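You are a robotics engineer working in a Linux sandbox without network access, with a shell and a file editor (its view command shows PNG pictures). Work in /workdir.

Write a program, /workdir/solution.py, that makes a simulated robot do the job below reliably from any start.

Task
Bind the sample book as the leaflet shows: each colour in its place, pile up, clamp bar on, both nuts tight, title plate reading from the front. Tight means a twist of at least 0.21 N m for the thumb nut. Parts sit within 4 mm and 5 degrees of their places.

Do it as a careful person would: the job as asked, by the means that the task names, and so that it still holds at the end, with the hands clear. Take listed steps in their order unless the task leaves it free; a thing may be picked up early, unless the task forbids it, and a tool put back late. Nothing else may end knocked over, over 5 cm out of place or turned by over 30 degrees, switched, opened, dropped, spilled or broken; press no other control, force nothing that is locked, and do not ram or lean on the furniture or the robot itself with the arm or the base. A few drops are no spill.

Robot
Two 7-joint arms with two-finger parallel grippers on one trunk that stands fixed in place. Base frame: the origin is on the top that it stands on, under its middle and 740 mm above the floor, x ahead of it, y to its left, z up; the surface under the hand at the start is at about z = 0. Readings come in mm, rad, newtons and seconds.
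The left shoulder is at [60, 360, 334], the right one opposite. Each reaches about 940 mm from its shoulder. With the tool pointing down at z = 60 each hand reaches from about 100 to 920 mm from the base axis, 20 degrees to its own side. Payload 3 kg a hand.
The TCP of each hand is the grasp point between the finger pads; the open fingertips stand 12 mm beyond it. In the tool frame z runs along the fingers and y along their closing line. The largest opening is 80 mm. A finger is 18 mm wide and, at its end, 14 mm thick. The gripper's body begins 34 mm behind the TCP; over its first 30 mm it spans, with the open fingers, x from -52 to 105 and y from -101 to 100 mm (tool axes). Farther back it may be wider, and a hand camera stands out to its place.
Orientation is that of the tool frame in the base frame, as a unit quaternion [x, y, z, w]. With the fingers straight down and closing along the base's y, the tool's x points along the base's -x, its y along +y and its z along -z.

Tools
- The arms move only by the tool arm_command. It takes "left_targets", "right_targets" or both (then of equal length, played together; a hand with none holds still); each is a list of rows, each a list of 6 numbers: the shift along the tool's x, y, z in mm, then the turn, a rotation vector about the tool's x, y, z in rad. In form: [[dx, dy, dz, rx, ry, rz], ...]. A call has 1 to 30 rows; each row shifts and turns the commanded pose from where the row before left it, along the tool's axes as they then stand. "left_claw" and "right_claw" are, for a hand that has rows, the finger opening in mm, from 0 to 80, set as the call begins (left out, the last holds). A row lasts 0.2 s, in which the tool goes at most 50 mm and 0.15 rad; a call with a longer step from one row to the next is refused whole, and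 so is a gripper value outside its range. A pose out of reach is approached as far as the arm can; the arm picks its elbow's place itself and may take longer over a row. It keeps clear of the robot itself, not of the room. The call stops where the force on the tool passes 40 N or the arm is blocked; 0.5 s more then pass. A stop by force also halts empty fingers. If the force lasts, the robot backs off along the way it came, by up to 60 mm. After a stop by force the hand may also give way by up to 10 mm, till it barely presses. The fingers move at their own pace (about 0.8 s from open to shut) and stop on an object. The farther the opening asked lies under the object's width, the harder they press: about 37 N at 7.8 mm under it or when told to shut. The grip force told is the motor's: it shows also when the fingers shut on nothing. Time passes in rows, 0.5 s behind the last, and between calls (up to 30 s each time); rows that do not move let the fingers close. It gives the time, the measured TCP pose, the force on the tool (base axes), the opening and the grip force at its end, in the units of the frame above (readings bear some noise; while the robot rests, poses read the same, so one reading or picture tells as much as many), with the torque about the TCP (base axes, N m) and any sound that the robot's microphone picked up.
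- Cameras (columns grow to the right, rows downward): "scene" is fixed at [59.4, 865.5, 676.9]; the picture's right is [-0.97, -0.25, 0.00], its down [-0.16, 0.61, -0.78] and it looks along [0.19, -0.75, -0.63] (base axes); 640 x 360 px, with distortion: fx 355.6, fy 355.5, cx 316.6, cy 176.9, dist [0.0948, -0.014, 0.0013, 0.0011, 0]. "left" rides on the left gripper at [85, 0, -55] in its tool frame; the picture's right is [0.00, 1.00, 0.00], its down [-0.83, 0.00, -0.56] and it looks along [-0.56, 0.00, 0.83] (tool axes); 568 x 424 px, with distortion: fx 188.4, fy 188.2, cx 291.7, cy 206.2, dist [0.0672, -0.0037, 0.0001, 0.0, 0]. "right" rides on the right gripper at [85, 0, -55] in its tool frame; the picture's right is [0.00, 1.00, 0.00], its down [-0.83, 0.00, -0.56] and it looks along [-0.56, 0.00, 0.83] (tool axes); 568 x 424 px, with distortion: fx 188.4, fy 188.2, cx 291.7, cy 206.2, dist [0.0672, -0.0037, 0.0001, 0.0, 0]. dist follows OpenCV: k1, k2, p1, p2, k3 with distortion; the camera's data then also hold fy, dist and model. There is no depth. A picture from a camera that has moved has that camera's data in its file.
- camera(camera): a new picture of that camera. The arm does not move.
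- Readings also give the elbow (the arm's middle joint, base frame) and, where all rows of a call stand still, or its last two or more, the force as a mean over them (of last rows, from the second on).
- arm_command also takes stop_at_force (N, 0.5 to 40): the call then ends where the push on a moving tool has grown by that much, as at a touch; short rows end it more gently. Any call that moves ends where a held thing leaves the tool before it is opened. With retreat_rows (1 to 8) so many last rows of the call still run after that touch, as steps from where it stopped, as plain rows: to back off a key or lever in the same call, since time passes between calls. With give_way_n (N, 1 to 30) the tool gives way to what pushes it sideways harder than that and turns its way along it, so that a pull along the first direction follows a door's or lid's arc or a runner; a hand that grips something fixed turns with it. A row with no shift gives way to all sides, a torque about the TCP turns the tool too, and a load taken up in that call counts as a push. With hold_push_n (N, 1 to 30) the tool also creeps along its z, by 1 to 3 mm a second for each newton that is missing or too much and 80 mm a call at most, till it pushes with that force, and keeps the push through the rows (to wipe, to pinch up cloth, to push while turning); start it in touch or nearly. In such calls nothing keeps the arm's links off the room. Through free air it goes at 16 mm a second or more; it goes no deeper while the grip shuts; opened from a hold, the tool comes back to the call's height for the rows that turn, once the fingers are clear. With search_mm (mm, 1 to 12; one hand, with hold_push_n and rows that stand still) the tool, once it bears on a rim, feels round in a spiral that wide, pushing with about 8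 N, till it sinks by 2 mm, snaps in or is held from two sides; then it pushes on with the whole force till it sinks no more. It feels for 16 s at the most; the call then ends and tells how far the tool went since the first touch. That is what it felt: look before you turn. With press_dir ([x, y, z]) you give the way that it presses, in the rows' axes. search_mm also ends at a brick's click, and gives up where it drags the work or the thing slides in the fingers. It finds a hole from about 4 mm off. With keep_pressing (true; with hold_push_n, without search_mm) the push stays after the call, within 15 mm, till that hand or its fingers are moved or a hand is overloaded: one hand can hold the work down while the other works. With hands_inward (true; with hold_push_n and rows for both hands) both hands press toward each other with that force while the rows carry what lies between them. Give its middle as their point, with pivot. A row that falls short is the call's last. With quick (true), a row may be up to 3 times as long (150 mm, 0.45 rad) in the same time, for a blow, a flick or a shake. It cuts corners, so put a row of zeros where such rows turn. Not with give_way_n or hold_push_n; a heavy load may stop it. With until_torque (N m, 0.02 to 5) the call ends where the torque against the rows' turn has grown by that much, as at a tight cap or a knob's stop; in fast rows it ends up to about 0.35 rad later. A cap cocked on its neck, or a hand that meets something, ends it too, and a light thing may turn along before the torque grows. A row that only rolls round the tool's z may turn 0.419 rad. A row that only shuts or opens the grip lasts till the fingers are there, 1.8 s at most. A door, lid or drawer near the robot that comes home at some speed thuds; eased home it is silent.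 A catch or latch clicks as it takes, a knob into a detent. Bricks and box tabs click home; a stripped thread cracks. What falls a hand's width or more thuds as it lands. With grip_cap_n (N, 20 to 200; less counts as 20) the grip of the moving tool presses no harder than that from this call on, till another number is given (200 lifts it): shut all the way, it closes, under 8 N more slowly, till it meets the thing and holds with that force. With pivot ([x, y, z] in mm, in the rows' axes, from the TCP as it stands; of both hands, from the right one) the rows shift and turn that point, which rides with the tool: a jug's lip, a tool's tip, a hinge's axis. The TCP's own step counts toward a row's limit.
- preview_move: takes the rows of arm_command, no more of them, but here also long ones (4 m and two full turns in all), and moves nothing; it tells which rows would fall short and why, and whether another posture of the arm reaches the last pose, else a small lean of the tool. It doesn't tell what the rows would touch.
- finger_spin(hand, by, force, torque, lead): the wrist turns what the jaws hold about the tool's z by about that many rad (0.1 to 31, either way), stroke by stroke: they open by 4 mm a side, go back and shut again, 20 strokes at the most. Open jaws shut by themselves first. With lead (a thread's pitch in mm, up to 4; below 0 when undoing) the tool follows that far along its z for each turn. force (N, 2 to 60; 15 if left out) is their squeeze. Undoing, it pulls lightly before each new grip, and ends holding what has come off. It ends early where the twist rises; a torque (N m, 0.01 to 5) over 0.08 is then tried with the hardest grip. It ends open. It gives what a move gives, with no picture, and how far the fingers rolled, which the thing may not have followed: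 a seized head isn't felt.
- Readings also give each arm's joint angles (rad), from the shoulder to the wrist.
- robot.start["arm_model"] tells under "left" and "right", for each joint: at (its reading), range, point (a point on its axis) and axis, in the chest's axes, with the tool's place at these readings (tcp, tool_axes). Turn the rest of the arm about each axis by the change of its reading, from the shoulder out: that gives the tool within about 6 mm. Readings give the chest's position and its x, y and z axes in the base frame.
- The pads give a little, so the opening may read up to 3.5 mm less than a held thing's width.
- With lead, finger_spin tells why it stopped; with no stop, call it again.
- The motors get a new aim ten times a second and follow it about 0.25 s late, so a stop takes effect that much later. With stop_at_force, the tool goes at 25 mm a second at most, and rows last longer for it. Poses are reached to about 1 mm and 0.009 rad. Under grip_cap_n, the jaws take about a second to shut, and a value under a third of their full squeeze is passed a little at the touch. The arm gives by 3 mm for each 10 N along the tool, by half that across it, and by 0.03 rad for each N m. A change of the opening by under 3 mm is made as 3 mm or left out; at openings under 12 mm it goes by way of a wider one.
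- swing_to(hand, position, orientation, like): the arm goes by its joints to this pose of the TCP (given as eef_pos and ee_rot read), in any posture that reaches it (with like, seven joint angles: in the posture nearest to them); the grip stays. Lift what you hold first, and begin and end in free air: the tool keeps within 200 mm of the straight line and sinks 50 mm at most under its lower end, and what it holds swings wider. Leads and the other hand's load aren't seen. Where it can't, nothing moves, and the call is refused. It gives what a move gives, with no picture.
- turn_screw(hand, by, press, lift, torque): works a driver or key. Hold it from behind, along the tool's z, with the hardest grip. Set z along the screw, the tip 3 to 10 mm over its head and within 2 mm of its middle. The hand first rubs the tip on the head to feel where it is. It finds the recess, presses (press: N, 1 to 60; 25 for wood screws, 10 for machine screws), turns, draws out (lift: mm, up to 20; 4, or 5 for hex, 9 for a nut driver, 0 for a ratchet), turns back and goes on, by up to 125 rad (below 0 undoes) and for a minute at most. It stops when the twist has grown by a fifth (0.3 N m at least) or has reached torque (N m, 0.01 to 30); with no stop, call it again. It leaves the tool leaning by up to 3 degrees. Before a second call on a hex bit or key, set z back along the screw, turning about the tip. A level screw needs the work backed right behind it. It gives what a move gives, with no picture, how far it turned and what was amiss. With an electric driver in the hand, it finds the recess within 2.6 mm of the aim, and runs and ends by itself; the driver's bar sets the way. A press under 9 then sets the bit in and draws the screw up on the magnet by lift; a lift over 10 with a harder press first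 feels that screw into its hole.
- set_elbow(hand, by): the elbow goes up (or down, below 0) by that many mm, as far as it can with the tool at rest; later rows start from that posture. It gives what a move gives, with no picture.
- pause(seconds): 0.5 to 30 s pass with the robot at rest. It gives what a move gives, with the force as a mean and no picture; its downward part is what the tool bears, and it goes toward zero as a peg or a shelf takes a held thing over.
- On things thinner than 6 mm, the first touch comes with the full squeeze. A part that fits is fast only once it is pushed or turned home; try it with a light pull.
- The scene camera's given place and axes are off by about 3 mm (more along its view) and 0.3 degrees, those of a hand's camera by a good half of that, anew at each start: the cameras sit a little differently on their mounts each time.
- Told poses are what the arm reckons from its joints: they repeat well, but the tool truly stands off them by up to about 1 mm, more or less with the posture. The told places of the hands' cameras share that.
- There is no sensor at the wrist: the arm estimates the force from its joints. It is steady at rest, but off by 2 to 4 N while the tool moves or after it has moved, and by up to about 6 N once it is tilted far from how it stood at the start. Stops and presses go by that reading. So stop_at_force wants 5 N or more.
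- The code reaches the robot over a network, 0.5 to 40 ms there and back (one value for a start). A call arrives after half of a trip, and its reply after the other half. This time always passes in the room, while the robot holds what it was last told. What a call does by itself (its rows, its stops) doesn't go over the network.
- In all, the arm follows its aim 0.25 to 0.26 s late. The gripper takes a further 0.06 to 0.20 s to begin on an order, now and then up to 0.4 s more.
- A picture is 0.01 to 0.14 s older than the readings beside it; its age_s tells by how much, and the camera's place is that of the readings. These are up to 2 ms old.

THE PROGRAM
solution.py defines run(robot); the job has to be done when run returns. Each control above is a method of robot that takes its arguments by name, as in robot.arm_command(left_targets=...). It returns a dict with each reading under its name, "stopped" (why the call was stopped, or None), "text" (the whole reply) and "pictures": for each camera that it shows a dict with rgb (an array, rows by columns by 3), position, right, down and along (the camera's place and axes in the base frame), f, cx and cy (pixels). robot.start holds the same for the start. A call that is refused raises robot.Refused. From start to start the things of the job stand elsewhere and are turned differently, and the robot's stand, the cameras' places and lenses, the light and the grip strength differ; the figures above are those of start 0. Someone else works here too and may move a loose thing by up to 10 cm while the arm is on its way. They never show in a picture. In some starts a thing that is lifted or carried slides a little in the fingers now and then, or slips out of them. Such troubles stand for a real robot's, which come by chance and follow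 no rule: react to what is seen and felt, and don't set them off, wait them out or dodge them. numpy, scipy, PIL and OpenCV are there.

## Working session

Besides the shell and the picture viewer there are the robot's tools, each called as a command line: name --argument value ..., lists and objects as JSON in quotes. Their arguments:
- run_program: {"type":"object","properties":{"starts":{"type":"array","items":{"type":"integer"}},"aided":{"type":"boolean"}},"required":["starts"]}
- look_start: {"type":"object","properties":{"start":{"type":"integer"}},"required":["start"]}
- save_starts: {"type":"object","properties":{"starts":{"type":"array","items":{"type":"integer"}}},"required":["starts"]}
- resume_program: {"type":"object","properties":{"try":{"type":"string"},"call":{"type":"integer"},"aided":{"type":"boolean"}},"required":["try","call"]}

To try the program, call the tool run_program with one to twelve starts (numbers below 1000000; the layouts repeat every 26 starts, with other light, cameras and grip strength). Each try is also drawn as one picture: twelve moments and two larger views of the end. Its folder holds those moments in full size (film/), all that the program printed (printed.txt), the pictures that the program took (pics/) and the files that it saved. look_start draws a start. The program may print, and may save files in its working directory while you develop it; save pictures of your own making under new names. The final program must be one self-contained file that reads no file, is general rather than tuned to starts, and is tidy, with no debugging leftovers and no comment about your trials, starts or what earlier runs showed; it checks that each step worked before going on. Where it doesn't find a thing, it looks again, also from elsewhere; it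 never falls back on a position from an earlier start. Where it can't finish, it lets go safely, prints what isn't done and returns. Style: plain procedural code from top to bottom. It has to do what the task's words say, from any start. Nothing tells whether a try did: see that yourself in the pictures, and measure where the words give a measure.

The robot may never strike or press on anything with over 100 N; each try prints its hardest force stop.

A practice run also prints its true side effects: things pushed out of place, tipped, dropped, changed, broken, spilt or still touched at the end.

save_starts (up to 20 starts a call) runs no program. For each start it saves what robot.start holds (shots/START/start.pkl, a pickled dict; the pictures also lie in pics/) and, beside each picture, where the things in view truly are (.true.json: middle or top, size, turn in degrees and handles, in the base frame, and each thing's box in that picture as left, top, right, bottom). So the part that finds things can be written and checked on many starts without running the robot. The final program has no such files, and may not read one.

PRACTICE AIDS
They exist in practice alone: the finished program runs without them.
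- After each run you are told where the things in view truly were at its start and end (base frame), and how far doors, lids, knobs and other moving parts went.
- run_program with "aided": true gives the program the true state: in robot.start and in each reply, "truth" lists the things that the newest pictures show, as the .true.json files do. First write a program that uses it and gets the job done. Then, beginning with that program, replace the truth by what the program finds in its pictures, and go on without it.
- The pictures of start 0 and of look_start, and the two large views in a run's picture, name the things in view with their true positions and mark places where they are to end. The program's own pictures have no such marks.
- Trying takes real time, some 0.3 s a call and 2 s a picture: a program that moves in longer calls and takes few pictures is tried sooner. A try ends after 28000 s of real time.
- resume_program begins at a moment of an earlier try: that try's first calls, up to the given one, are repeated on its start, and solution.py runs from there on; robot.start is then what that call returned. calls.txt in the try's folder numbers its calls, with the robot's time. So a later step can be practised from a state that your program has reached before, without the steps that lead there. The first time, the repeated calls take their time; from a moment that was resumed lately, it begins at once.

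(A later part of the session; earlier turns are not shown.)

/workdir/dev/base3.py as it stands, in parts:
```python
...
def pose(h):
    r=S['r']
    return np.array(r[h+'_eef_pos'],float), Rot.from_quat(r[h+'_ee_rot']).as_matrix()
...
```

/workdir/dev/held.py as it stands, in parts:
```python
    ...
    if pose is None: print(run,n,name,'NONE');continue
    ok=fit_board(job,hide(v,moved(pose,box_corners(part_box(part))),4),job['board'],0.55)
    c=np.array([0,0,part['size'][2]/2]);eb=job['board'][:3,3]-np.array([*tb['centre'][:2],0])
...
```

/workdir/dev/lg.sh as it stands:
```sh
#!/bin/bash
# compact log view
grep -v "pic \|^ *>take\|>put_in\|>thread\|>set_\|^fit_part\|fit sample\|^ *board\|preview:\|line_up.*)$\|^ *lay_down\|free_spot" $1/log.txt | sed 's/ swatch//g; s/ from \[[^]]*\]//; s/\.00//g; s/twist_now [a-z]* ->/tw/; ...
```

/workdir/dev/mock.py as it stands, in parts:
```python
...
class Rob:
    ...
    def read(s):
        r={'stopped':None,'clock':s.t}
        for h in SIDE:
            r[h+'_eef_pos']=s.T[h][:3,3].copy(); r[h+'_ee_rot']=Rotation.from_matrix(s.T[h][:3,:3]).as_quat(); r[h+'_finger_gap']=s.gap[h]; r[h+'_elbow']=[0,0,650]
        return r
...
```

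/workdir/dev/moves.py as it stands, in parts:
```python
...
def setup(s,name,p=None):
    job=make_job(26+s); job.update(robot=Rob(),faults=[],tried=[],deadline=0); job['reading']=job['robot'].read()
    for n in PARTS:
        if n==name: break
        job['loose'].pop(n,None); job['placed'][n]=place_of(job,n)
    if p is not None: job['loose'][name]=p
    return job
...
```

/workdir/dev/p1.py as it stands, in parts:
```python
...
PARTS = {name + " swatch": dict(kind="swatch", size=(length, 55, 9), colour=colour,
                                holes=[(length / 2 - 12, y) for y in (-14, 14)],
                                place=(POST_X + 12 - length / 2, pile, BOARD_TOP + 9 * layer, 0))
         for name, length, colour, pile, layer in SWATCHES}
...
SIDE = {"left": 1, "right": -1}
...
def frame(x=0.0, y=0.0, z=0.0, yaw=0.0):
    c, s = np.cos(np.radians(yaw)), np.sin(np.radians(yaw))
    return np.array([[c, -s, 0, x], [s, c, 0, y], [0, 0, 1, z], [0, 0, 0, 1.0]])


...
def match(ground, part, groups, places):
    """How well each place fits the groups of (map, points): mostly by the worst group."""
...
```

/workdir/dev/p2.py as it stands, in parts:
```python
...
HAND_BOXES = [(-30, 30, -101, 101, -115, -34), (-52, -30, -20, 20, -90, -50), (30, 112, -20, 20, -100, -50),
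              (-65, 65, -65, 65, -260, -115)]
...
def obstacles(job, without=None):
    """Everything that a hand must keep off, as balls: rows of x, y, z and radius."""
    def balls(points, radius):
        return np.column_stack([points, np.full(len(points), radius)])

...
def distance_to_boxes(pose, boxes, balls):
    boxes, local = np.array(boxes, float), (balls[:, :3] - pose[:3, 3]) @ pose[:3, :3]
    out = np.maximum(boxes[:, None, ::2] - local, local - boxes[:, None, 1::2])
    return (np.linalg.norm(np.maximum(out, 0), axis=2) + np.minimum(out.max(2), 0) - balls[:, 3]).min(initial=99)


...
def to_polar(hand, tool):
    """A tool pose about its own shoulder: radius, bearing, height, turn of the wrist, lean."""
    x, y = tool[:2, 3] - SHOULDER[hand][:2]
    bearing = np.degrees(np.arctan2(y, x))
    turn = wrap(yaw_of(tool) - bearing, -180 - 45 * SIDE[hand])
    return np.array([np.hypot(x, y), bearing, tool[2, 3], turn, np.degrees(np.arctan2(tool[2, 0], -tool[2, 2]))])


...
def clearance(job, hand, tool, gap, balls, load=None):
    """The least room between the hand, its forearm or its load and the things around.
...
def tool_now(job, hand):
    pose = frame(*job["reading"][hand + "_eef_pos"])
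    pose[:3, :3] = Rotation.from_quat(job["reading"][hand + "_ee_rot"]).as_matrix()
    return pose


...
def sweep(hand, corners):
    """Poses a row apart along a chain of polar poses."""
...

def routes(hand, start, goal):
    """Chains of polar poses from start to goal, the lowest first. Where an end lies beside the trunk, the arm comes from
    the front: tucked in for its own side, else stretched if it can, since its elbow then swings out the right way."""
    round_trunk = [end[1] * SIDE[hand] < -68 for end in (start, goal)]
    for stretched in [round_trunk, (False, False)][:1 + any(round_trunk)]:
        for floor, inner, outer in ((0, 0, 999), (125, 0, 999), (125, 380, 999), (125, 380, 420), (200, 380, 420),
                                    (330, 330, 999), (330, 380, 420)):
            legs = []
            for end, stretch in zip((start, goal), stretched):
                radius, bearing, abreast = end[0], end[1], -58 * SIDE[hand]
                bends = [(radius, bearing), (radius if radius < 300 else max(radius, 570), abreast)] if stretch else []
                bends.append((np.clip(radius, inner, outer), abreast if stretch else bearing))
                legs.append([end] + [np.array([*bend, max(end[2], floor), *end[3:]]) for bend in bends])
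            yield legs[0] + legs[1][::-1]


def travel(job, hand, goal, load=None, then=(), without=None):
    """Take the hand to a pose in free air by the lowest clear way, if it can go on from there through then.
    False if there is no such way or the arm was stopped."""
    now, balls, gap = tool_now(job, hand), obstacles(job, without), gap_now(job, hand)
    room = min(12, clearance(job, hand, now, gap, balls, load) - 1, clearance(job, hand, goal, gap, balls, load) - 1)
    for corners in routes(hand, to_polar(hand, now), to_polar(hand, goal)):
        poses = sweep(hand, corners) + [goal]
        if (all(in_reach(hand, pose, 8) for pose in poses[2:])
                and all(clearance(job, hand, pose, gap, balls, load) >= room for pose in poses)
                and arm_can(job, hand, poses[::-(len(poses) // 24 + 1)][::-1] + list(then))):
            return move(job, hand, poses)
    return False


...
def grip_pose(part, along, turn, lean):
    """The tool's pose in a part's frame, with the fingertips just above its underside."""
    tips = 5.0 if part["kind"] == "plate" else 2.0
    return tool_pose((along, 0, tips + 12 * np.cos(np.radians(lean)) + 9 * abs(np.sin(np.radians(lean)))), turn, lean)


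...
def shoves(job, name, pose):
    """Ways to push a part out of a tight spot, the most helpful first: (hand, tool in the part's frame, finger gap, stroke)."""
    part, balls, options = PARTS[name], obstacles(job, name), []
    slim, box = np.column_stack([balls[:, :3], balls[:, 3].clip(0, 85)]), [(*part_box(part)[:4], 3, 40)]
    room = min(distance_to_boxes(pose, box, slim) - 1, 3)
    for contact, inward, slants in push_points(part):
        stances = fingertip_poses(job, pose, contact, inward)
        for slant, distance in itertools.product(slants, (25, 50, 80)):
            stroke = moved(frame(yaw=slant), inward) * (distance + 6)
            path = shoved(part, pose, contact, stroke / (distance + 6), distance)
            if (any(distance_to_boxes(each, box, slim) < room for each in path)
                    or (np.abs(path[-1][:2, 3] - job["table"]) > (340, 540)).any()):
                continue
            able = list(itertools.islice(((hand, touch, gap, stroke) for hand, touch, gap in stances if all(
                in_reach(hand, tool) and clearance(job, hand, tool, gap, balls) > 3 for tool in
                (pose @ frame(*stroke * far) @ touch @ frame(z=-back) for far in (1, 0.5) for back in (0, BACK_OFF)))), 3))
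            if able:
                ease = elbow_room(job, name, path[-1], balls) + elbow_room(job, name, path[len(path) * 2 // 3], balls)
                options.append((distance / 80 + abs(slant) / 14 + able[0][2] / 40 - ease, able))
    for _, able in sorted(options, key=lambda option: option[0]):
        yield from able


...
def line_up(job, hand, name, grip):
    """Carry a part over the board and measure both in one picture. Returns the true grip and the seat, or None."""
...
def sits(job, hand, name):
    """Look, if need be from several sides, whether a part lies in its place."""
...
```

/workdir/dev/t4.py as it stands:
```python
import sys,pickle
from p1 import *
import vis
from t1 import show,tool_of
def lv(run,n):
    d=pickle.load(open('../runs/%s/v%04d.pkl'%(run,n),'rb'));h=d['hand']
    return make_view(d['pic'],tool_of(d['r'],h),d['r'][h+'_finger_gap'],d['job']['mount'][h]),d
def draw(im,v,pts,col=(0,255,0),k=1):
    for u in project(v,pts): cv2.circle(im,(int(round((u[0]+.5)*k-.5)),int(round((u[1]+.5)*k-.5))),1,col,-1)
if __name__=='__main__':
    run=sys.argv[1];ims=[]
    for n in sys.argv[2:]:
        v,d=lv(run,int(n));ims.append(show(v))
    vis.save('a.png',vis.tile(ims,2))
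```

```bash
cd /workdir/dev; cat > t32.py <<'E'
exec(open("moves.py").read().split("if __name__")[0])
job=setup(4,'green swatch'); name='green swatch'; pose=job['loose'][name]
g=pose@grip_pose(PARTS[name],36,0,40)
goal=g@frame(z=-70); now=tool_now(job,'right'); balls=obstacles(job)
for k,corners in enumerate(routes('right',to_polar('right',now),to_polar('right',goal))):
    if k in (0,5):
        print(np.round(corners))
        for t in sweep('right',corners)[::2]:
            d=[distance_to_boxes(t,HAND_BOXES,b[None]) for b in balls[:84]]
            print(np.round(to_polar('right',t)),round(clearance(job,'right',t,80,balls)),balls[np.argmin(d)],round(min(d)))
E
python3 t32.py
```

```text
[[400. -62. 340.  -0.  -0.]
 [400. -62. 340.  -0.  -0.]
 [223.  58.  71.  46.  40.]
 [223.  58.  71.  46.  40.]
 [223. 113.  71.  46.  40.]
 [223. 113.  71.  46.  40.]]
[392. -57. 328.   2.   2.] 99 [  60. -360.    0.  101.] 99
[377. -46. 305.   6.   5.] 99 [  60. -360.    0.  101.] 99
[362. -36. 281.  10.   9.] 99 [  60. -360.    0.  101.] 99
[346. -25. 258.  14.  12.] 99 [  60. -360.    0.  101.] 99
[331. -15. 235.  18.  16.] 99 [  60. -360.    0.  101.] 99
[316.  -5. 211.  22.  19.] 99 [  60. -360.    0.  101.] 99
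[300.   6. 188.  26.  23.] 99 [  60. -360.    0.  101.] 99
[285.  16. 164.  30.  26.] 99 [  60. -360.    0.  101.] 99
[269.  27. 141.  34.  30.] 99 [  60. -360.  240.  101.] 98
[254.  37. 117.  38.  33.] 90 [  60. -360.  225.  101.] 90
[239.  48.  94.  42.  37.] 81 [  60. -360.  195.  101.] 81
[223.  58.  71.  46.  40.] 35 [  0.   0. 225.  33.] 35
[223.  72.  71.  46.  40.] -51 [  0.   0. 225.  33.] -51
[223.  86.  71.  46.  40.] -65 [  0.   0. 210.  33.] -65
[223. 100.  71.  46.  40.] -29 [  0.   0. 135.  33.] -29
[223. 113.  71.  46.  40.] 21 [  0.   0. 105.  33.] 21
[[400. -62. 340.  -0.  -0.]
 [400. -62. 340.  -0.  -0.]
 [330.  58. 330.  46.  40.]
 [223.  58. 330.  46.  40.]
 [223. 113. 330.  46.  40.]
 [223. 113.  71.  46.  40.]]
[397. -57. 340.   2.   2.] 99 [  60. -360.    0.  101.] 99
[391. -46. 339.   6.   5.] 99 [  60. -360.    0.  101.] 99
[385. -36. 338.  10.   9.] 99 [  60. -360.    0.  101.] 99
[379. -25. 337.  14.  12.] 99 [  60. -360.    0.  101.] 99
[373. -15. 336.  18.  16.] 99 [  60. -360.    0.  101.] 99
[367.  -5. 335.  22.  19.] 99 [  60. -360.    0.  101.] 99
[360.   6. 334.  26.  23.] 99 [  60. -360.    0.  101.] 99
[354.  16. 333.  30.  26.] 99 [  60. -360.    0.  101.] 99
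[348.  27. 333.  34.  30.] 99 [  60. -360.    0.  101.] 99
[342.  37. 332.  38.  33.] 99 [  60. -360.    0.  101.] 99
[336.  48. 331.  42.  37.] 99 [  60. -360.    0.  101.] 99
[330.  58. 330.  46.  40.] 81 [  0.   0. 405.  33.] 81
[259.  58. 330.  46.  40.] 64 [  0.   0. 405.  33.] 64
[223.  65. 330.  46.  40.] 15 [  0.   0. 405.  33.] 15
[223.  79. 330.  46.  40.] -12 [  0.   0. 405.  33.] -12
[223.  93. 330.  46.  40.] -29 [  0.   0. 390.  33.] -29
[223. 106. 330.  46.  40.] -4 [  0.   0. 375.  33.] -4
[223. 113. 293.  46.  40.] 21 [  0.   0. 315.  33.] 21
[223. 113. 219.  46.  40.] 21 [  0.   0. 240.  33.] 21
[223. 113. 145.  46.  40.] 21 [  0.   0. 165.  33.] 21
[223. 113.  71.  46.  40.] 21 [  0.   0. 105.  33.] 21
```

```bash
cd /workdir/dev; python3 - <<'E'
def sub(f,a,b,n=1):
    s=open(f).read(); assert s.count(a)==n,(a,s.count(a)); open(f,'w').write(s.replace(a,b))
s=open('p2.py').read()
a=s.index('def routes('); b=s.index('def travel(')
s=s[:a]+'''def way_out(hand, end, floor, inner, outer, stretch):
    """Polar poses from one end of a route up to the height floor and in between two radii. An end beside the trunk
    is left toward the front: upright through the gap at the arm's own side, and stretched at the far side,
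    since the elbow then swings out the right way."""
    radius, bearing, height, turn, lean = end
    front, beside_trunk = -58 * SIDE[hand], bearing * SIDE[hand] < -68
    if beside_trunk and stretch and radius < 300:
        return [end, (250, bearing, 330, 0, 5), (250, front, 330, 0, 5), (380, front / 2, 330, 0, 5)]
    bends = [(np.clip(radius, inner, outer), bearing)]
    if beside_trunk and stretch:
        bends = [(radius, bearing), (max(radius, 570), front), (np.clip(radius, inner, outer), front)]
    return [end] + [(*bend, max(height, floor), turn, lean) for bend in bends]


def routes(hand, start, goal):
    """Chains of polar poses from start to goal, the lowest first."""
    beside_trunk = min(start[1] * SIDE[hand], goal[1] * SIDE[hand]) < -68
    for stretch in (True, False)[:1 + beside_trunk]:
        for bounds in ((0, 0, 999), (125, 0, 999), (125, 380, 999), (125, 380, 420), (200, 380, 420), (330, 330, 999), (330, 380, 420)):
            yield np.array(way_out(hand, start, *bounds, stretch) + way_out(hand, goal, *bounds, stretch)[::-1])


'''+s[b:]
s=s.replace('(True, False)[:1 + beside_trunk]','(True, False) if beside_trunk else (False,)')
open('p2.py','w').write(s)
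sub('p2.py','''            if (any(distance_to_boxes(each, box, slim) < room for each in path)
''','''            if (any(distance_to_boxes(each, box, slim) < room for each in path) or path[-1][0, 3] < min(pose[0, 3], 120)
''')
E
python3 t30.py 2>&1 | head -12; time timeout 560 python3 moves.py play "[0,7]+list(range(24,80))"
```

```text
[  47. -184.] 159.0
[195. 104.  17.  55.  40.] True 244.74659920365667 20.93550484685599
[204. 108.  36.  51.  40.] True 249.61457172952842 20.93550484685599
[223. 113.  71.  46.  40.] True 264.1764567406507 20.93550484685599
245 -8
245 -8
245 -8
245 -8
245 -8
245 -8
245 -8
264 -75
0 L4 green(47,-184,y159) by-15 10s: shover(66,-160) l
7 L4 green(93,-211,y172) by-15 5s: shovelO(172,-223) l
24 L1 purple(198,325,y93) by85 9s: shovelO(203,245) r
25 L11 purple(12,152,y-70) by35 7s: shovel(59,169) r
26 L2 beige(638,-89,y3) by185 12s: shover(673,-90) shoverO(667,-115) r
27 L9 green(125,-198,y141) by85 11s: shovel(160,-170) l
28 L0 second(156,-280,y41) by-15 5s: shovelO(133,-241) l lay(209,-195) l
29 L2 beige(626,-99,y-7) by185 17s: shover(675,-110) r
30 L9 purple(193,258,y66) by85 21s: shover(182,187) r
31 L10 second(154,-282,y89) by-15 10s: shoverO(142,-267) shovelO(129,-251) l lay(209,-195) l
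32 L6 green(27,-231,y22) by85 3s: shoverO(85,-180) l
33 L19 title(169,-458,y54) by-115 3s: shoverO(200,-487) r
34 L11 title(216,-494,y-108) by35 3s: shover(258,-502) r
35 L5 purple(209,453,y-56) by35 8s: shovel(263,406) l
36 FAIL L11 title(165,-411,y-111) by35 7s: shoverO(159,-394) shovel(151,-415) shovel(140,-434) shovel(127,-452) shoverO(129,-437) NOPLAN lookfor
37 L17 green(9,-194,y79) by85 3s: shover(58,-204) l
38 L9 green(159,-272,y137) by85 9s: shovel(218,-327) r
39 FAIL L14 second(178,-347,y75) by-115 5s: shoverO(172,-371) NOPLAN lookfor
40 L22 yellow(50,100,y-51) by85 28s: shover(68,107) shover(87,109) r
41 L23 purple(199,418,y106) by85 8s: shovelO(196,489) l
42 L1 black(57,70,y122) by85 10s: shover(107,27) l
43 L7 purple(8,143,y118) by-15 6s: shovel(53,167) r
44 L9 title(218,-341,y-69) by85 11s: shovel(259,-330) l
45 L4 green(116,-203,y144) by-15 9s: shovelO(183,-191) l
46 L14 green(131,-206,y143) by-115 9s: shovel(165,-176) l
47 FAIL L15 first(178,399,y35) by85 4s: shovelO(172,375) NOPLAN lookfor
48 L23 purple(220,381,y93) by85 10s: shovelO(242,312) r
49 L17 purple(568,370,y-161) by85 33s: shovel(545,409) l
50 L4 green(96,-203,y179) by-15 8s: shovel(176,-204) l
51 L18 title(181,-317,y-46) by185 6s: shovelO(214,-291) l
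52 L4 green(90,-228,y-178) by-15 9s: shover(108,-226) shovelO(186,-241) l
53 FAIL L10 second(132,-261,y109) by-15 9s: shoverO(147,-281) shoverO(156,-304) NOPLAN lookfor
54 L22 green(192,-300,y130) by85 12s: shovel(243,-362) l
55 L19 orange(663,210,y93) by-115 10s: shovel(622,201) l
56 L20 purple(22,181,y-83) by-15 5s: shovel(47,184) r
57 L2 black(122,231,y21) by185 12s: shovelO(165,235) r
58 L18 black(171,279,y-142) by185 15s: shoverO(234,327) r
59 L24 beige(667,-375,y101) by85 17s: shover(627,-390) r
60 L15 black(122,197,y-170) by85 18s: shover(187,189) r
61 L16 yellow(195,-335,y107) by85 8s: shovel(195,-293) l
62 FAIL L15 title(175,-403,y-87) by85 6s: shover(162,-402) shoverO(162,-424) shovel(159,-445) shoverO(154,-432) NOPLAN lookfor
63 L2 purple(143,499,y152) by185 3s: shovelO(213,482) l lay(337,540) l
64 L5 second(152,-278,y-149) by35 5s: shovelO(182,-311) l lay(209,-195) l
65 L15 black(158,225,y-142) by85 22s: shover(121,170) r
66 L5 beige(650,-254,y1) by35 10s: shoverO(658,-295) r
67 L5 purple(235,314,y-101) by35 21s: shover(241,242) r
68 L9 purple(208,390,y91) by85 9s: shovelO(180,462) l
69 L15 black(173,196,y-144) by85 28s: shover(179,178) r
70 L21 purple(175,422,y-70) by185 6s: shovelO(203,346) l lay(386,412) l
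71 L6 orange(648,383,y7) by85 13s: shovel(650,426) l
72 L15 first(184,397,y29) by85 5s: shovelO(190,378) r lay(164,26) r
73 L16 yellow(232,-353,y86) by85 15s: shover(256,-292) l
74 L4 green(108,-176,y154) by-15 17s: shovel(130,-132) l
75 L6 black(78,-39,y74) by85 15s: shovel(80,-105) l
76 L21 purple(177,421,y-61) by185 6s: shovelO(215,351) r
77 L22 green(136,-242,y139) by85 9s: shovel(175,-266) l
78 L18 green(57,-87,y-136) by185 6s: shoverO(81,-126) l
79 L22 green(175,-283,y131) by85 12s: shovel(228,-344) l
58 fails 5
real	5m13.318s
user	10m8.767s
sys	0m0.196s
```

```bash
cd /workdir; sed -i 's/(250, bearing, 330, 0, 5), (250, front, 330, 0, 5), (380, front \/ 2, 330, 0, 5)/(245, bearing, 330, 0, 0), (245, front, 330, 0, 0), (380, front \/ 2, 330, 0, 0)/' dev/p2.py; cd dev;  OMP_NUM_THREADS=1 python3 t30.py 2>&1 | sed -n 5,6p; OMP_NUM_THREADS=1 python3 moves.py play "[0]"; cd ..; for s in 93 94 95 96 97 98 99 100 101 102 103 108; do echo $s elbow $(grep -c "chest axes" runs/031_start$s/log.txt) lineNone $(grep -c "line_up.*None" runs/031_start$s/log.txt) lay $(grep -c ">lay_down" runs/031_start$s/log.txt) look $(grep -c ">look_for" runs/031_start$s/log.txt) tf $(grep -c "travel FAILED" runs/031_start$s/log.txt) sitsF $(grep -c "sits.*False" runs/031_start$s/log.txt) thrF $(grep -c "thread_on -> False\|post -> False\|pocket -> False\|tighten -> False" runs/031_start$s/log.txt) $(grep "^cpu" runs/031_start$s/log.txt); grep "!!" runs/031_start$s/log.txt | grep -v "chest axes\|torque grew" | cut -c1-200; done
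```

```text
235 -5
235 -5
0 L4 green(47,-184,y159) by-15 11s: shover(66,-160) l
1 fails 0
93 elbow 1 lineNone 2 lay 1 look 1 tf 2 sitsF 0 thrF 0 cpu 106.83
  !! #158 t250 (425.70,221.90,104.50) row 20 (left hand): the held thing left the tool 
94 elbow 4 lineNone 2 lay 1 look 1 tf 52 sitsF 0 thrF 0 cpu 117.43
  !! #1138 t1184 (462.70,-255.90,124.60) row 6 (left hand): the held thing left the tool 
  !! heard: thud
95 elbow 5 lineNone 0 lay 0 look 1 tf 0 sitsF 1 thrF 0 cpu 130.19
96 elbow 1 lineNone 1 lay 1 look 1 tf 0 sitsF 0 thrF 0 cpu 113.82
  !! #222 t338 (497.60,-328.20,75.10) row 6 (right hand): the held thing left the tool 
97 elbow 5 lineNone 2 lay 2 look 0 tf 10 sitsF 0 thrF 1 cpu 149.15
98 elbow 1 lineNone 1 lay 1 look 0 tf 42 sitsF 0 thrF 0 cpu 99.38
99 elbow 3 lineNone 4 lay 1 look 146 tf 3 sitsF 0 thrF 0 cpu 262.36
  !! #131 t199 (375.90,-83.70,126.00) row 10 (right hand): the held thing left the tool 
  !! heard: thud
  !! #200 t304 (318.80,185.50,110.70) row 16 (left hand): the held thing left the tool 
  !! #346 t552 (361.20,43.80,97.90) row 10 (left hand): the held thing left the tool 
100 elbow 1 lineNone 2 lay 1 look 1 tf 21 sitsF 0 thrF 0 cpu 129.04
  !! #956 t1160 (482.40,-259.90,125.20) row 5 (right hand): the held thing left the tool 
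  !! heard: thud
101 elbow 25 lineNone 0 lay 0 look 24 tf 0 sitsF 0 thrF 0 cpu 372.44
102 elbow 3 lineNone 1 lay 1 look 0 tf 0 sitsF 0 thrF 1 cpu 87.71
103 elbow 4 lineNone 2 lay 1 look 2 tf 11 sitsF 0 thrF 1 cpu 155.25
   !! #133 t197 (360.30,144.40,102.50) row 1 (left hand): the held thing left the tool 
  !! #531 t850 (346.50,-2.80,93.00) row 3 (right hand): the held thing left the tool 
108 elbow 1 lineNone 1 lay 0 look 28 tf 703 sitsF 0 thrF 0 cpu 417.36
  !! #155 t237 (509.30,256.60,75.90) row 6 (left hand): the held thing left the tool 
  !! #214 t315 (469.00,204.90,125.50) row 6 (left hand): the held thing left the tool 
  !! heard: thud
```

```bash
cd /workdir; for s in 97 102 103; do echo == $s; dev/lg.sh runs/031_start$s 200 | grep -B7 -A9 "thread_on -> False\|post -> False\|pocket -> False\|tighten -> False" | cut -c1-330; done; echo == 95;  dev/lg.sh runs/031_start95 200 | grep -B9 -A6 "sits.*False" | cut -c1-300; cd dev; python3 t32.py | sed -n 1,32p
```

```text
== 97
get_bearings -> True
 loose 14 missing () [340.3 -115.7 -0.0 y0.1 t0.1] [528.6 -109.1 0.0 y0.0 t0.0]
>fit_part brown #65
  reach_for brown False -> (left,[0.0 0.0 14.0 y-0.0 t-0.0],75,None)
  see brown True [368.2 53.6 0.0 y-0.8 t0.0] truth (371,54,5) -91 0
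 take -> (left,[0.1 -0.0 14.6 y0.2 t0.1])
  fit brown ([317.7 -116.7 98.9 y-0.1 t0.4],0.88) off [-1.2 -0.3 0.9 y0.1 t0.6] truth (322,-116,103) -90 0
61.79 47.19 38.79 33.39 32.89   thread_on -> False
  fit brown ([319.0 -116.3 96.5 y0.6 t23.1],0.83) off [-3.4 -0.1 -0.5 y0.6 t10.3] truth (323,-116,103) -90 23
  line_up left brown [1.3 0.2 13.7 y0.2 t0.7] -> None
  >lay_down left brown [1.3 0.2 13.7 y0.2 t0.7] #92
   see brown True [315.0 49.0 0.0 y0.9 t0.0] truth (315,50,5) -89 0
 put_in -> None
  reach_for brown False -> (left,[0.0 0.0 14.0 y-0.0 t-0.0],75,None)
  see brown True [315.3 49.0 0.0 y0.8 t0.0] truth (315,50,5) -89 0
 take -> (left,[-0.2 -0.1 14.3 y-0.4 t-0.0])
  fit brown ([320.5 -116.6 98.6 y0.7 t0.2],0.96) off [-1.2 -0.8 0.7 y-0.1 t0.3] truth (321,-116,103) -89 0
== 102
get_bearings -> True
 loose 14 missing () [339.3 85.3 -0.0 y-0.0 t0.0] [529.6 84.9 0.0 y0.0 t0.0]
>fit_part brown #63
  reach_for brown False -> (left,[-51.8 0.0 14.0 y-0.0 t-0.0],62,None)
  see brown True [433.0 229.5 0.0 y-2.3 t0.0] truth (433,229,5) -92 0
 take -> (left,[-52.0 -0.2 13.5 y-0.3 t0.2])
  fit brown ([372.7 85.8 98.8 y0.1 t0.3],0.81) off [1.2 0.5 0.7 y-0.1 t0.1] truth (372,85,103) -90 0
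49.48 11.68 11.58 11.58   thread_on -> False
  fit brown ([371.1 87.6 122.2 y-0.5 t25.9],0.61) off [-3.9 -0.4 4.9 y-0.8 t3.8] truth (369,87,125) -90 26
49 2.50   thread_on -> True
 put_in -> [357.6 42.8 12.1 y-0.1 t0.8]
 fit brown ([358.2 42.0 9.1 y0.1 t1.0],0.88) off [1.9 -0.4 -1.0 y0.6 t1.1] truth (358,42,16) -90 0
 sits left brown -> True
>fit_part grey #98
  reach_for grey False -> (right,[-51.8 0.0 14.0 y-0.0 t-0.0],67,None)
  see grey True [430.3 -65.9 0.0 y-1.2 t0.0] truth (430,-66,5) -91 0
 take -> (right,[-51.8 0.9 14.5 y0.2 t0.0])
== 103
 loose 14 missing () [338.9 185.1 0.0 y0.1 t0.1] [530.8 182.2 0.0 y0.0 t0.0]
>fit_part brown #63
  reach_for brown False -> (left,[0.0 0.0 14.0 y-0.0 t-0.0],75,None)
  see brown True [396.6 407.0 0.0 y3.3 t0.0] truth (400,407,5) -87 0
 take -> (left,[-0.5 -0.0 13.6 y0.2 t0.3])
  fit brown ([318.1 185.4 93.2 y0.1 t0.8],0.88) off [-0.9 0.0 -0.7 y0.1 t1.1] truth (323,185,97) -90 1
58.05 57.55 57.55 57.25 56.95 56.75 56.75 55.85 56.45 54.45 56.15 55.25 55.85 55.05    !! #133 t197 (360.30,144.40,102.50) row 1: the held thing left the tool 
  thread_on -> False
  >look_for brown #136
   see brown True [366.9 144.5 48.7 y5.7 t29.8] truth (366,144,53) -87 28
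  look_for -> True
 put_in -> None
  reach_for brown False -> (left,[0.0 0.0 14.0 y-0.0 t-0.0],75,None)
  see brown True [367.7 144.3 50.0 y5.0 t30.9] truth (366,144,53) -87 28
 take -> (left,[-0.8 -0.2 13.5 y0.1 t-0.0])
  fit brown ([314.8 184.4 96.8 y-0.2 t3.0],0.52) off [-0.7 -0.9 2.7 y-0.3 t3.1] truth (320,185,101) -90 5
  line_up left brown [-0.8 -0.2 13.5 y0.1 t-0.0] -> None
== 95
  see grey True [405.3 -60.9 0.0 y1.4 t0.0] truth (405,-61,5) -89 0
 take -> (right,[-69.0 0.2 13.1 y0.4 t-0.3])
  fit grey ([390.0 84.3 98.7 y-0.0 t0.6],0.76) off [1.5 0.4 0.1 y0.4 t0.2] truth (388,85,103) -90 1
49.11 4.21   thread_on -> True
 put_in -> [358.6 127.8 14.0 y0.2 t0.3]
 fit grey ([360.6 129.7 10.1 y1.4 t0.4],0.31) off [0.8 1.8 0.2 y1.5 t0.4] truth (347,128,38) -90 16
 fit grey ([364.1 129.8 10.4 y-0.2 t0.6],0.35) off [4.7 1.9 0.5 y-0.2 t0.6] truth (347,128,38) -90 16
 fit grey ([357.6 128.8 9.9 y1.5 t0.3],0.15) off [-2.3 0.9 0.3 y1.5 t0.3] truth (347,128,38) -90 16
 fit grey ([363.0 134.8 9.4 y3.3 t0.5],0.52) off [3.6 6.9 0.2 y3.3 t0.6] truth (347,128,38) -90 16
 sits right grey -> False
 >look_for grey #133
  see grey True [347.7 127.4 34.0 y1.8 t18.1] truth (347,128,38) -90 16
 look_for -> True
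  reach_for grey False -> (left,[0.0 0.0 14.0 y-0.0 t-0.0],75,None)
  see grey True [349.1 127.0 31.5 y0.1 t15.3] truth (347,128,38) -90 16
 take -> (left,[-0.6 -0.3 13.5 y-0.1 t0.3])
[[400. -62. 340.  -0.  -0.]
 [400. -62. 340.  -0.  -0.]
 [380.  29. 330.   0.   0.]
 [245.  58. 330.   0.   0.]
 [245. 113. 330.   0.   0.]
 [223. 113.  71.  46.  40.]]
[399. -56. 339.   0.  -0.] 99 [  60. -360.    0.  101.] 99
[396. -45. 338.  -0.  -0.] 99 [  60. -360.    0.  101.] 99
[394. -34. 337.  -0.  -0.] 99 [  60. -360.    0.  101.] 99
[391. -22. 336.   0.  -0.] 99 [  60. -360.    0.  101.] 99
[389. -11. 334.   0.  -0.] 99 [  60. -360.    0.  101.] 99
[386.   1. 333.   0.  -0.] 99 [  60. -360.    0.  101.] 99
[384.  12. 332.   0.  -0.] 99 [  60. -360.    0.  101.] 99
[381.  23. 331.   0.  -0.] 99 [  60. -360.    0.  101.] 99
[358.  34. 330.   0.  -0.] 99 [  60. -360.    0.  101.] 99
[312.  44. 330.   0.  -0.] 99 [  60. -360.    0.  101.] 99
[268.  53. 330.   0.  -0.] 54 [  60. -360.  390.  101.] 54
[245.  65. 330.   0.  -0.] 32 [  60. -360.  390.  101.] 32
[245.  79. 330.   0.  -0.] 32 [  60. -360.  390.  101.] 32
[245.  93. 330.   0.  -0.] 32 [  60. -360.  390.  101.] 32
[245. 106. 330.   0.  -0.] 32 [  60. -360.  390.  101.] 32
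[243. 113. 301.   5.   4.] 11 [  0.   0. 405.  33.] 11
[238. 113. 244.  15.  13.] 4 [  0.   0. 345.  33.] 4
[233. 113. 186.  25.  22.] -3 [  0.   0. 285.  33.] -3
[228. 113. 128.  35.  31.] 11 [  0.   0. 165.  33.] 11
[223. 113.  71.  46.  40.] 21 [  0.   0. 105.  33.] 21
[[400. -62. 340.  -0.  -0.]
 [400. -62. 340.  -0.  -0.]
 [380.  29. 330.   0.   0.]
 [245.  58. 330.   0.   0.]
 [245. 113. 330.   0.   0.]
 [223. 113.  71.  46.  40.]]
```

```bash
cd /workdir/dev; sed -i "s/job\['board'\],0.55)/job['board'],max)/" held.py; OMP_NUM_THREADS=1 python3 held.py '03[01]_*' swatch > held.txt; awk '{print}' held.txt | python3 -c "
import sys,re
import numpy as np,collections
D=collections.defaultdict(list)
for l in sys.stdin:
    m=re.match(r'(\d+) (\d+) (\w+) .*g *(\S+) +(\S+) +(\S+) nom \[(.*?)\] fit \[(.*?)\] board \[(.*?)\] rel \[(.*?)\]',l)
    if not m: print(l.strip()); continue
    nom,fit,b,rel=(np.array(m.group(k).split(),float) for k in (7,8,9,10))
    D[m.group(3),abs(float(m.group(5)))>90].append([nom[0],fit[0],b[0],rel[0],rel[1]])
    if np.abs(rel).max()>2: print(l.strip())
for k in sorted(D): a=np.array(D[k]); print(k,len(a),np.round(a.mean(0),1),np.round(a.std(0),1))
"
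```

```text
030_start82 207 beige swatch NONE
030_start84 260 green swatch NONE
87 87 brown  g -34   -0  -0 nom [ 0.5 -0.1 -0.2] fit [2.1 0.5 0.1] board [-0.   0.5  0.2] rel [ 2.1 -0.1] tilt 1.1
89 104 grey s g -35    0  -0 nom [ 0.8 -0.4 -0.2] fit [ 2.1  0.3 -1.4] board [-0.3  0.7  0.3] rel [ 2.4 -0.4] tilt 0.3
030_start90 75 brown swatch NONE
02 166 red sw g  14 -180  -8 nom [-0.8 -0.9  0.4] fit [-0.7 -0.2  1.1] board [-2.8  0.2  0.5] rel [ 2.1 -0.4] tilt 0.1
02 247 purple g  18 -180  -8 nom [-1.1  0.2  7.6] fit [0.1 0.3 0.3] board [-2.4  0.6  0.3] rel [ 2.4 -0.3] tilt 20.8
03 75 brown  g  -0    0   0 nom [-4.1  0.4  5.4] fit [-4.9  0.4  0.7] board [-0.9  0.2  0.1] rel [-3.9  0.1] tilt 0.8
03 152 brown  g  -1    0  -0 nom [-0.6  0.3  1.6] fit [-4.9 -0.2  1.2] board [-0.9  0.2 -0.1] rel [-4.  -0.4] tilt 2.1
03 178 brown  g   0    0  -0 nom [-3.5  0.6  0. ] fit [-4.7  0.1  0.8] board [-1.   0.3 -0.1] rel [-3.7 -0.2] tilt 0.2
031_start108 220 orange swatch NONE
031_start93 164 red swatch NONE
95 113 grey s g -69    0  -0 nom [ 0.5 -1.   0.2] fit [ 3.2 -0.1  1.7] board [ 0.  -0.1  0.1] rel [3.2 0. ] tilt 1.6
96 160 red sw g  -0   -0   0 nom [-0.3 -0.4  0.2] fit [-2.7 -0.3  1. ] board [ 0.1 -0.4 -0.2] rel [-2.8  0.1] tilt 0.4
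97 78 brown  g   0    0   0 nom [-3.1 -0.4 -0.5] fit [-4.3 -0.7  0.4] board [ 0.1 -0.5  0.1] rel [-4.4 -0.2] tilt 0.4
98 125 blue s g   0   -0  -0 nom [-0.3  0.6  0.3] fit [-2.8 -0.1  1. ] board [-0.   0.1  0.1] rel [-2.8 -0.2] tilt 0.2
031_start99 137 blue swatch NONE
031_start99 206 orange swatch NONE
031_start99 352 green swatch NONE
[[-0.39  0.01  0.29]
[-0.   -0.07  0.42]
[-0.25  0.01  0.19]
[ 0.24 -0.08  0.23]
[-0.15  0.    0.1 ]] [[1.05 0.56 1.3 ]
[1.05 0.67 0.61]
[0.73 0.6  0.2 ]
[1.02 0.41 0.59]
[1.13 0.72 1.32]]
('beige', False) 15 [-0.5  0.  -0.4  0.4  0. ] [1.  0.7 0.7 0.7 0.4]
('beige', True) 9 [ 0.4  0.6  0.   0.5 -0.4] [0.8 0.5 0.5 0.4 0.3]
('black', False) 10 [ 0.2  0.3 -0.4  0.7  0.1] [0.8 1.  0.7 0.6 0.5]
('black', True) 11 [ 0.3  0.3  0.1  0.2 -0.2] [0.7 0.3 1.  1.1 0.3]
('blue', False) 22 [-0.7 -0.  -0.1  0.1 -0.1] [1.1 1.  0.7 0.9 0.4]
('blue', True) 3 [-0.6 -0.3 -0.5  0.1 -0.5] [1.1 0.4 0.3 0.3 0.2]
('brown', False) 28 [-0.8 -0.6 -0.3 -0.3 -0. ] [1.5 2.  0.6 1.7 0.3]
('brown', True) 1 [-1.6 -1.7 -1.  -0.7 -0.7] [0. 0. 0. 0. 0.]
('green', False) 12 [-0.   0.3 -0.2  0.5  0. ] [1.2 0.8 0.7 0.7 0.5]
('green', True) 10 [-0.7 -0.1 -0.3  0.2 -0.1] [0.8 0.5 1.1 0.9 0.4]
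('grey', False) 26 [-0.5 -0.  -0.1  0.1 -0.1] [1.  1.1 0.6 1.1 0.4]
('orange', False) 13 [-0.4  0.2 -0.2  0.3  0.1] [0.7 0.8 0.5 0.8 0.4]
('orange', True) 10 [-0.   0.1 -0.4  0.5 -0.3] [0.6 0.4 0.6 0.4 0.3]
('purple', False) 14 [-0.1  0.1 -0.3  0.5  0.1] [0.8 0.5 0.7 0.4 0.3]
('purple', True) 11 [-0.3 -0.1 -0.5  0.3 -0.2] [0.4 0.5 1.  1.1 0.3]
('red', False) 19 [-0.9 -0.1 -0.2  0.1 -0.1] [1.1 1.2 0.6 0.9 0.3]
('red', True) 4 [-0.4 -0.2 -0.8  0.6 -0.2] [0.3 0.3 1.2 0.9 0.2]
('yellow', False) 10 [-0.1  0.4 -0.2  0.7  0.2] [0.8 0.5 0.7 0.5 0.4]
('yellow', True) 13 [-0.4  0.1 -0.3  0.3 -0.1] [0.6 0.6 0.7 0.7 0.3]
```

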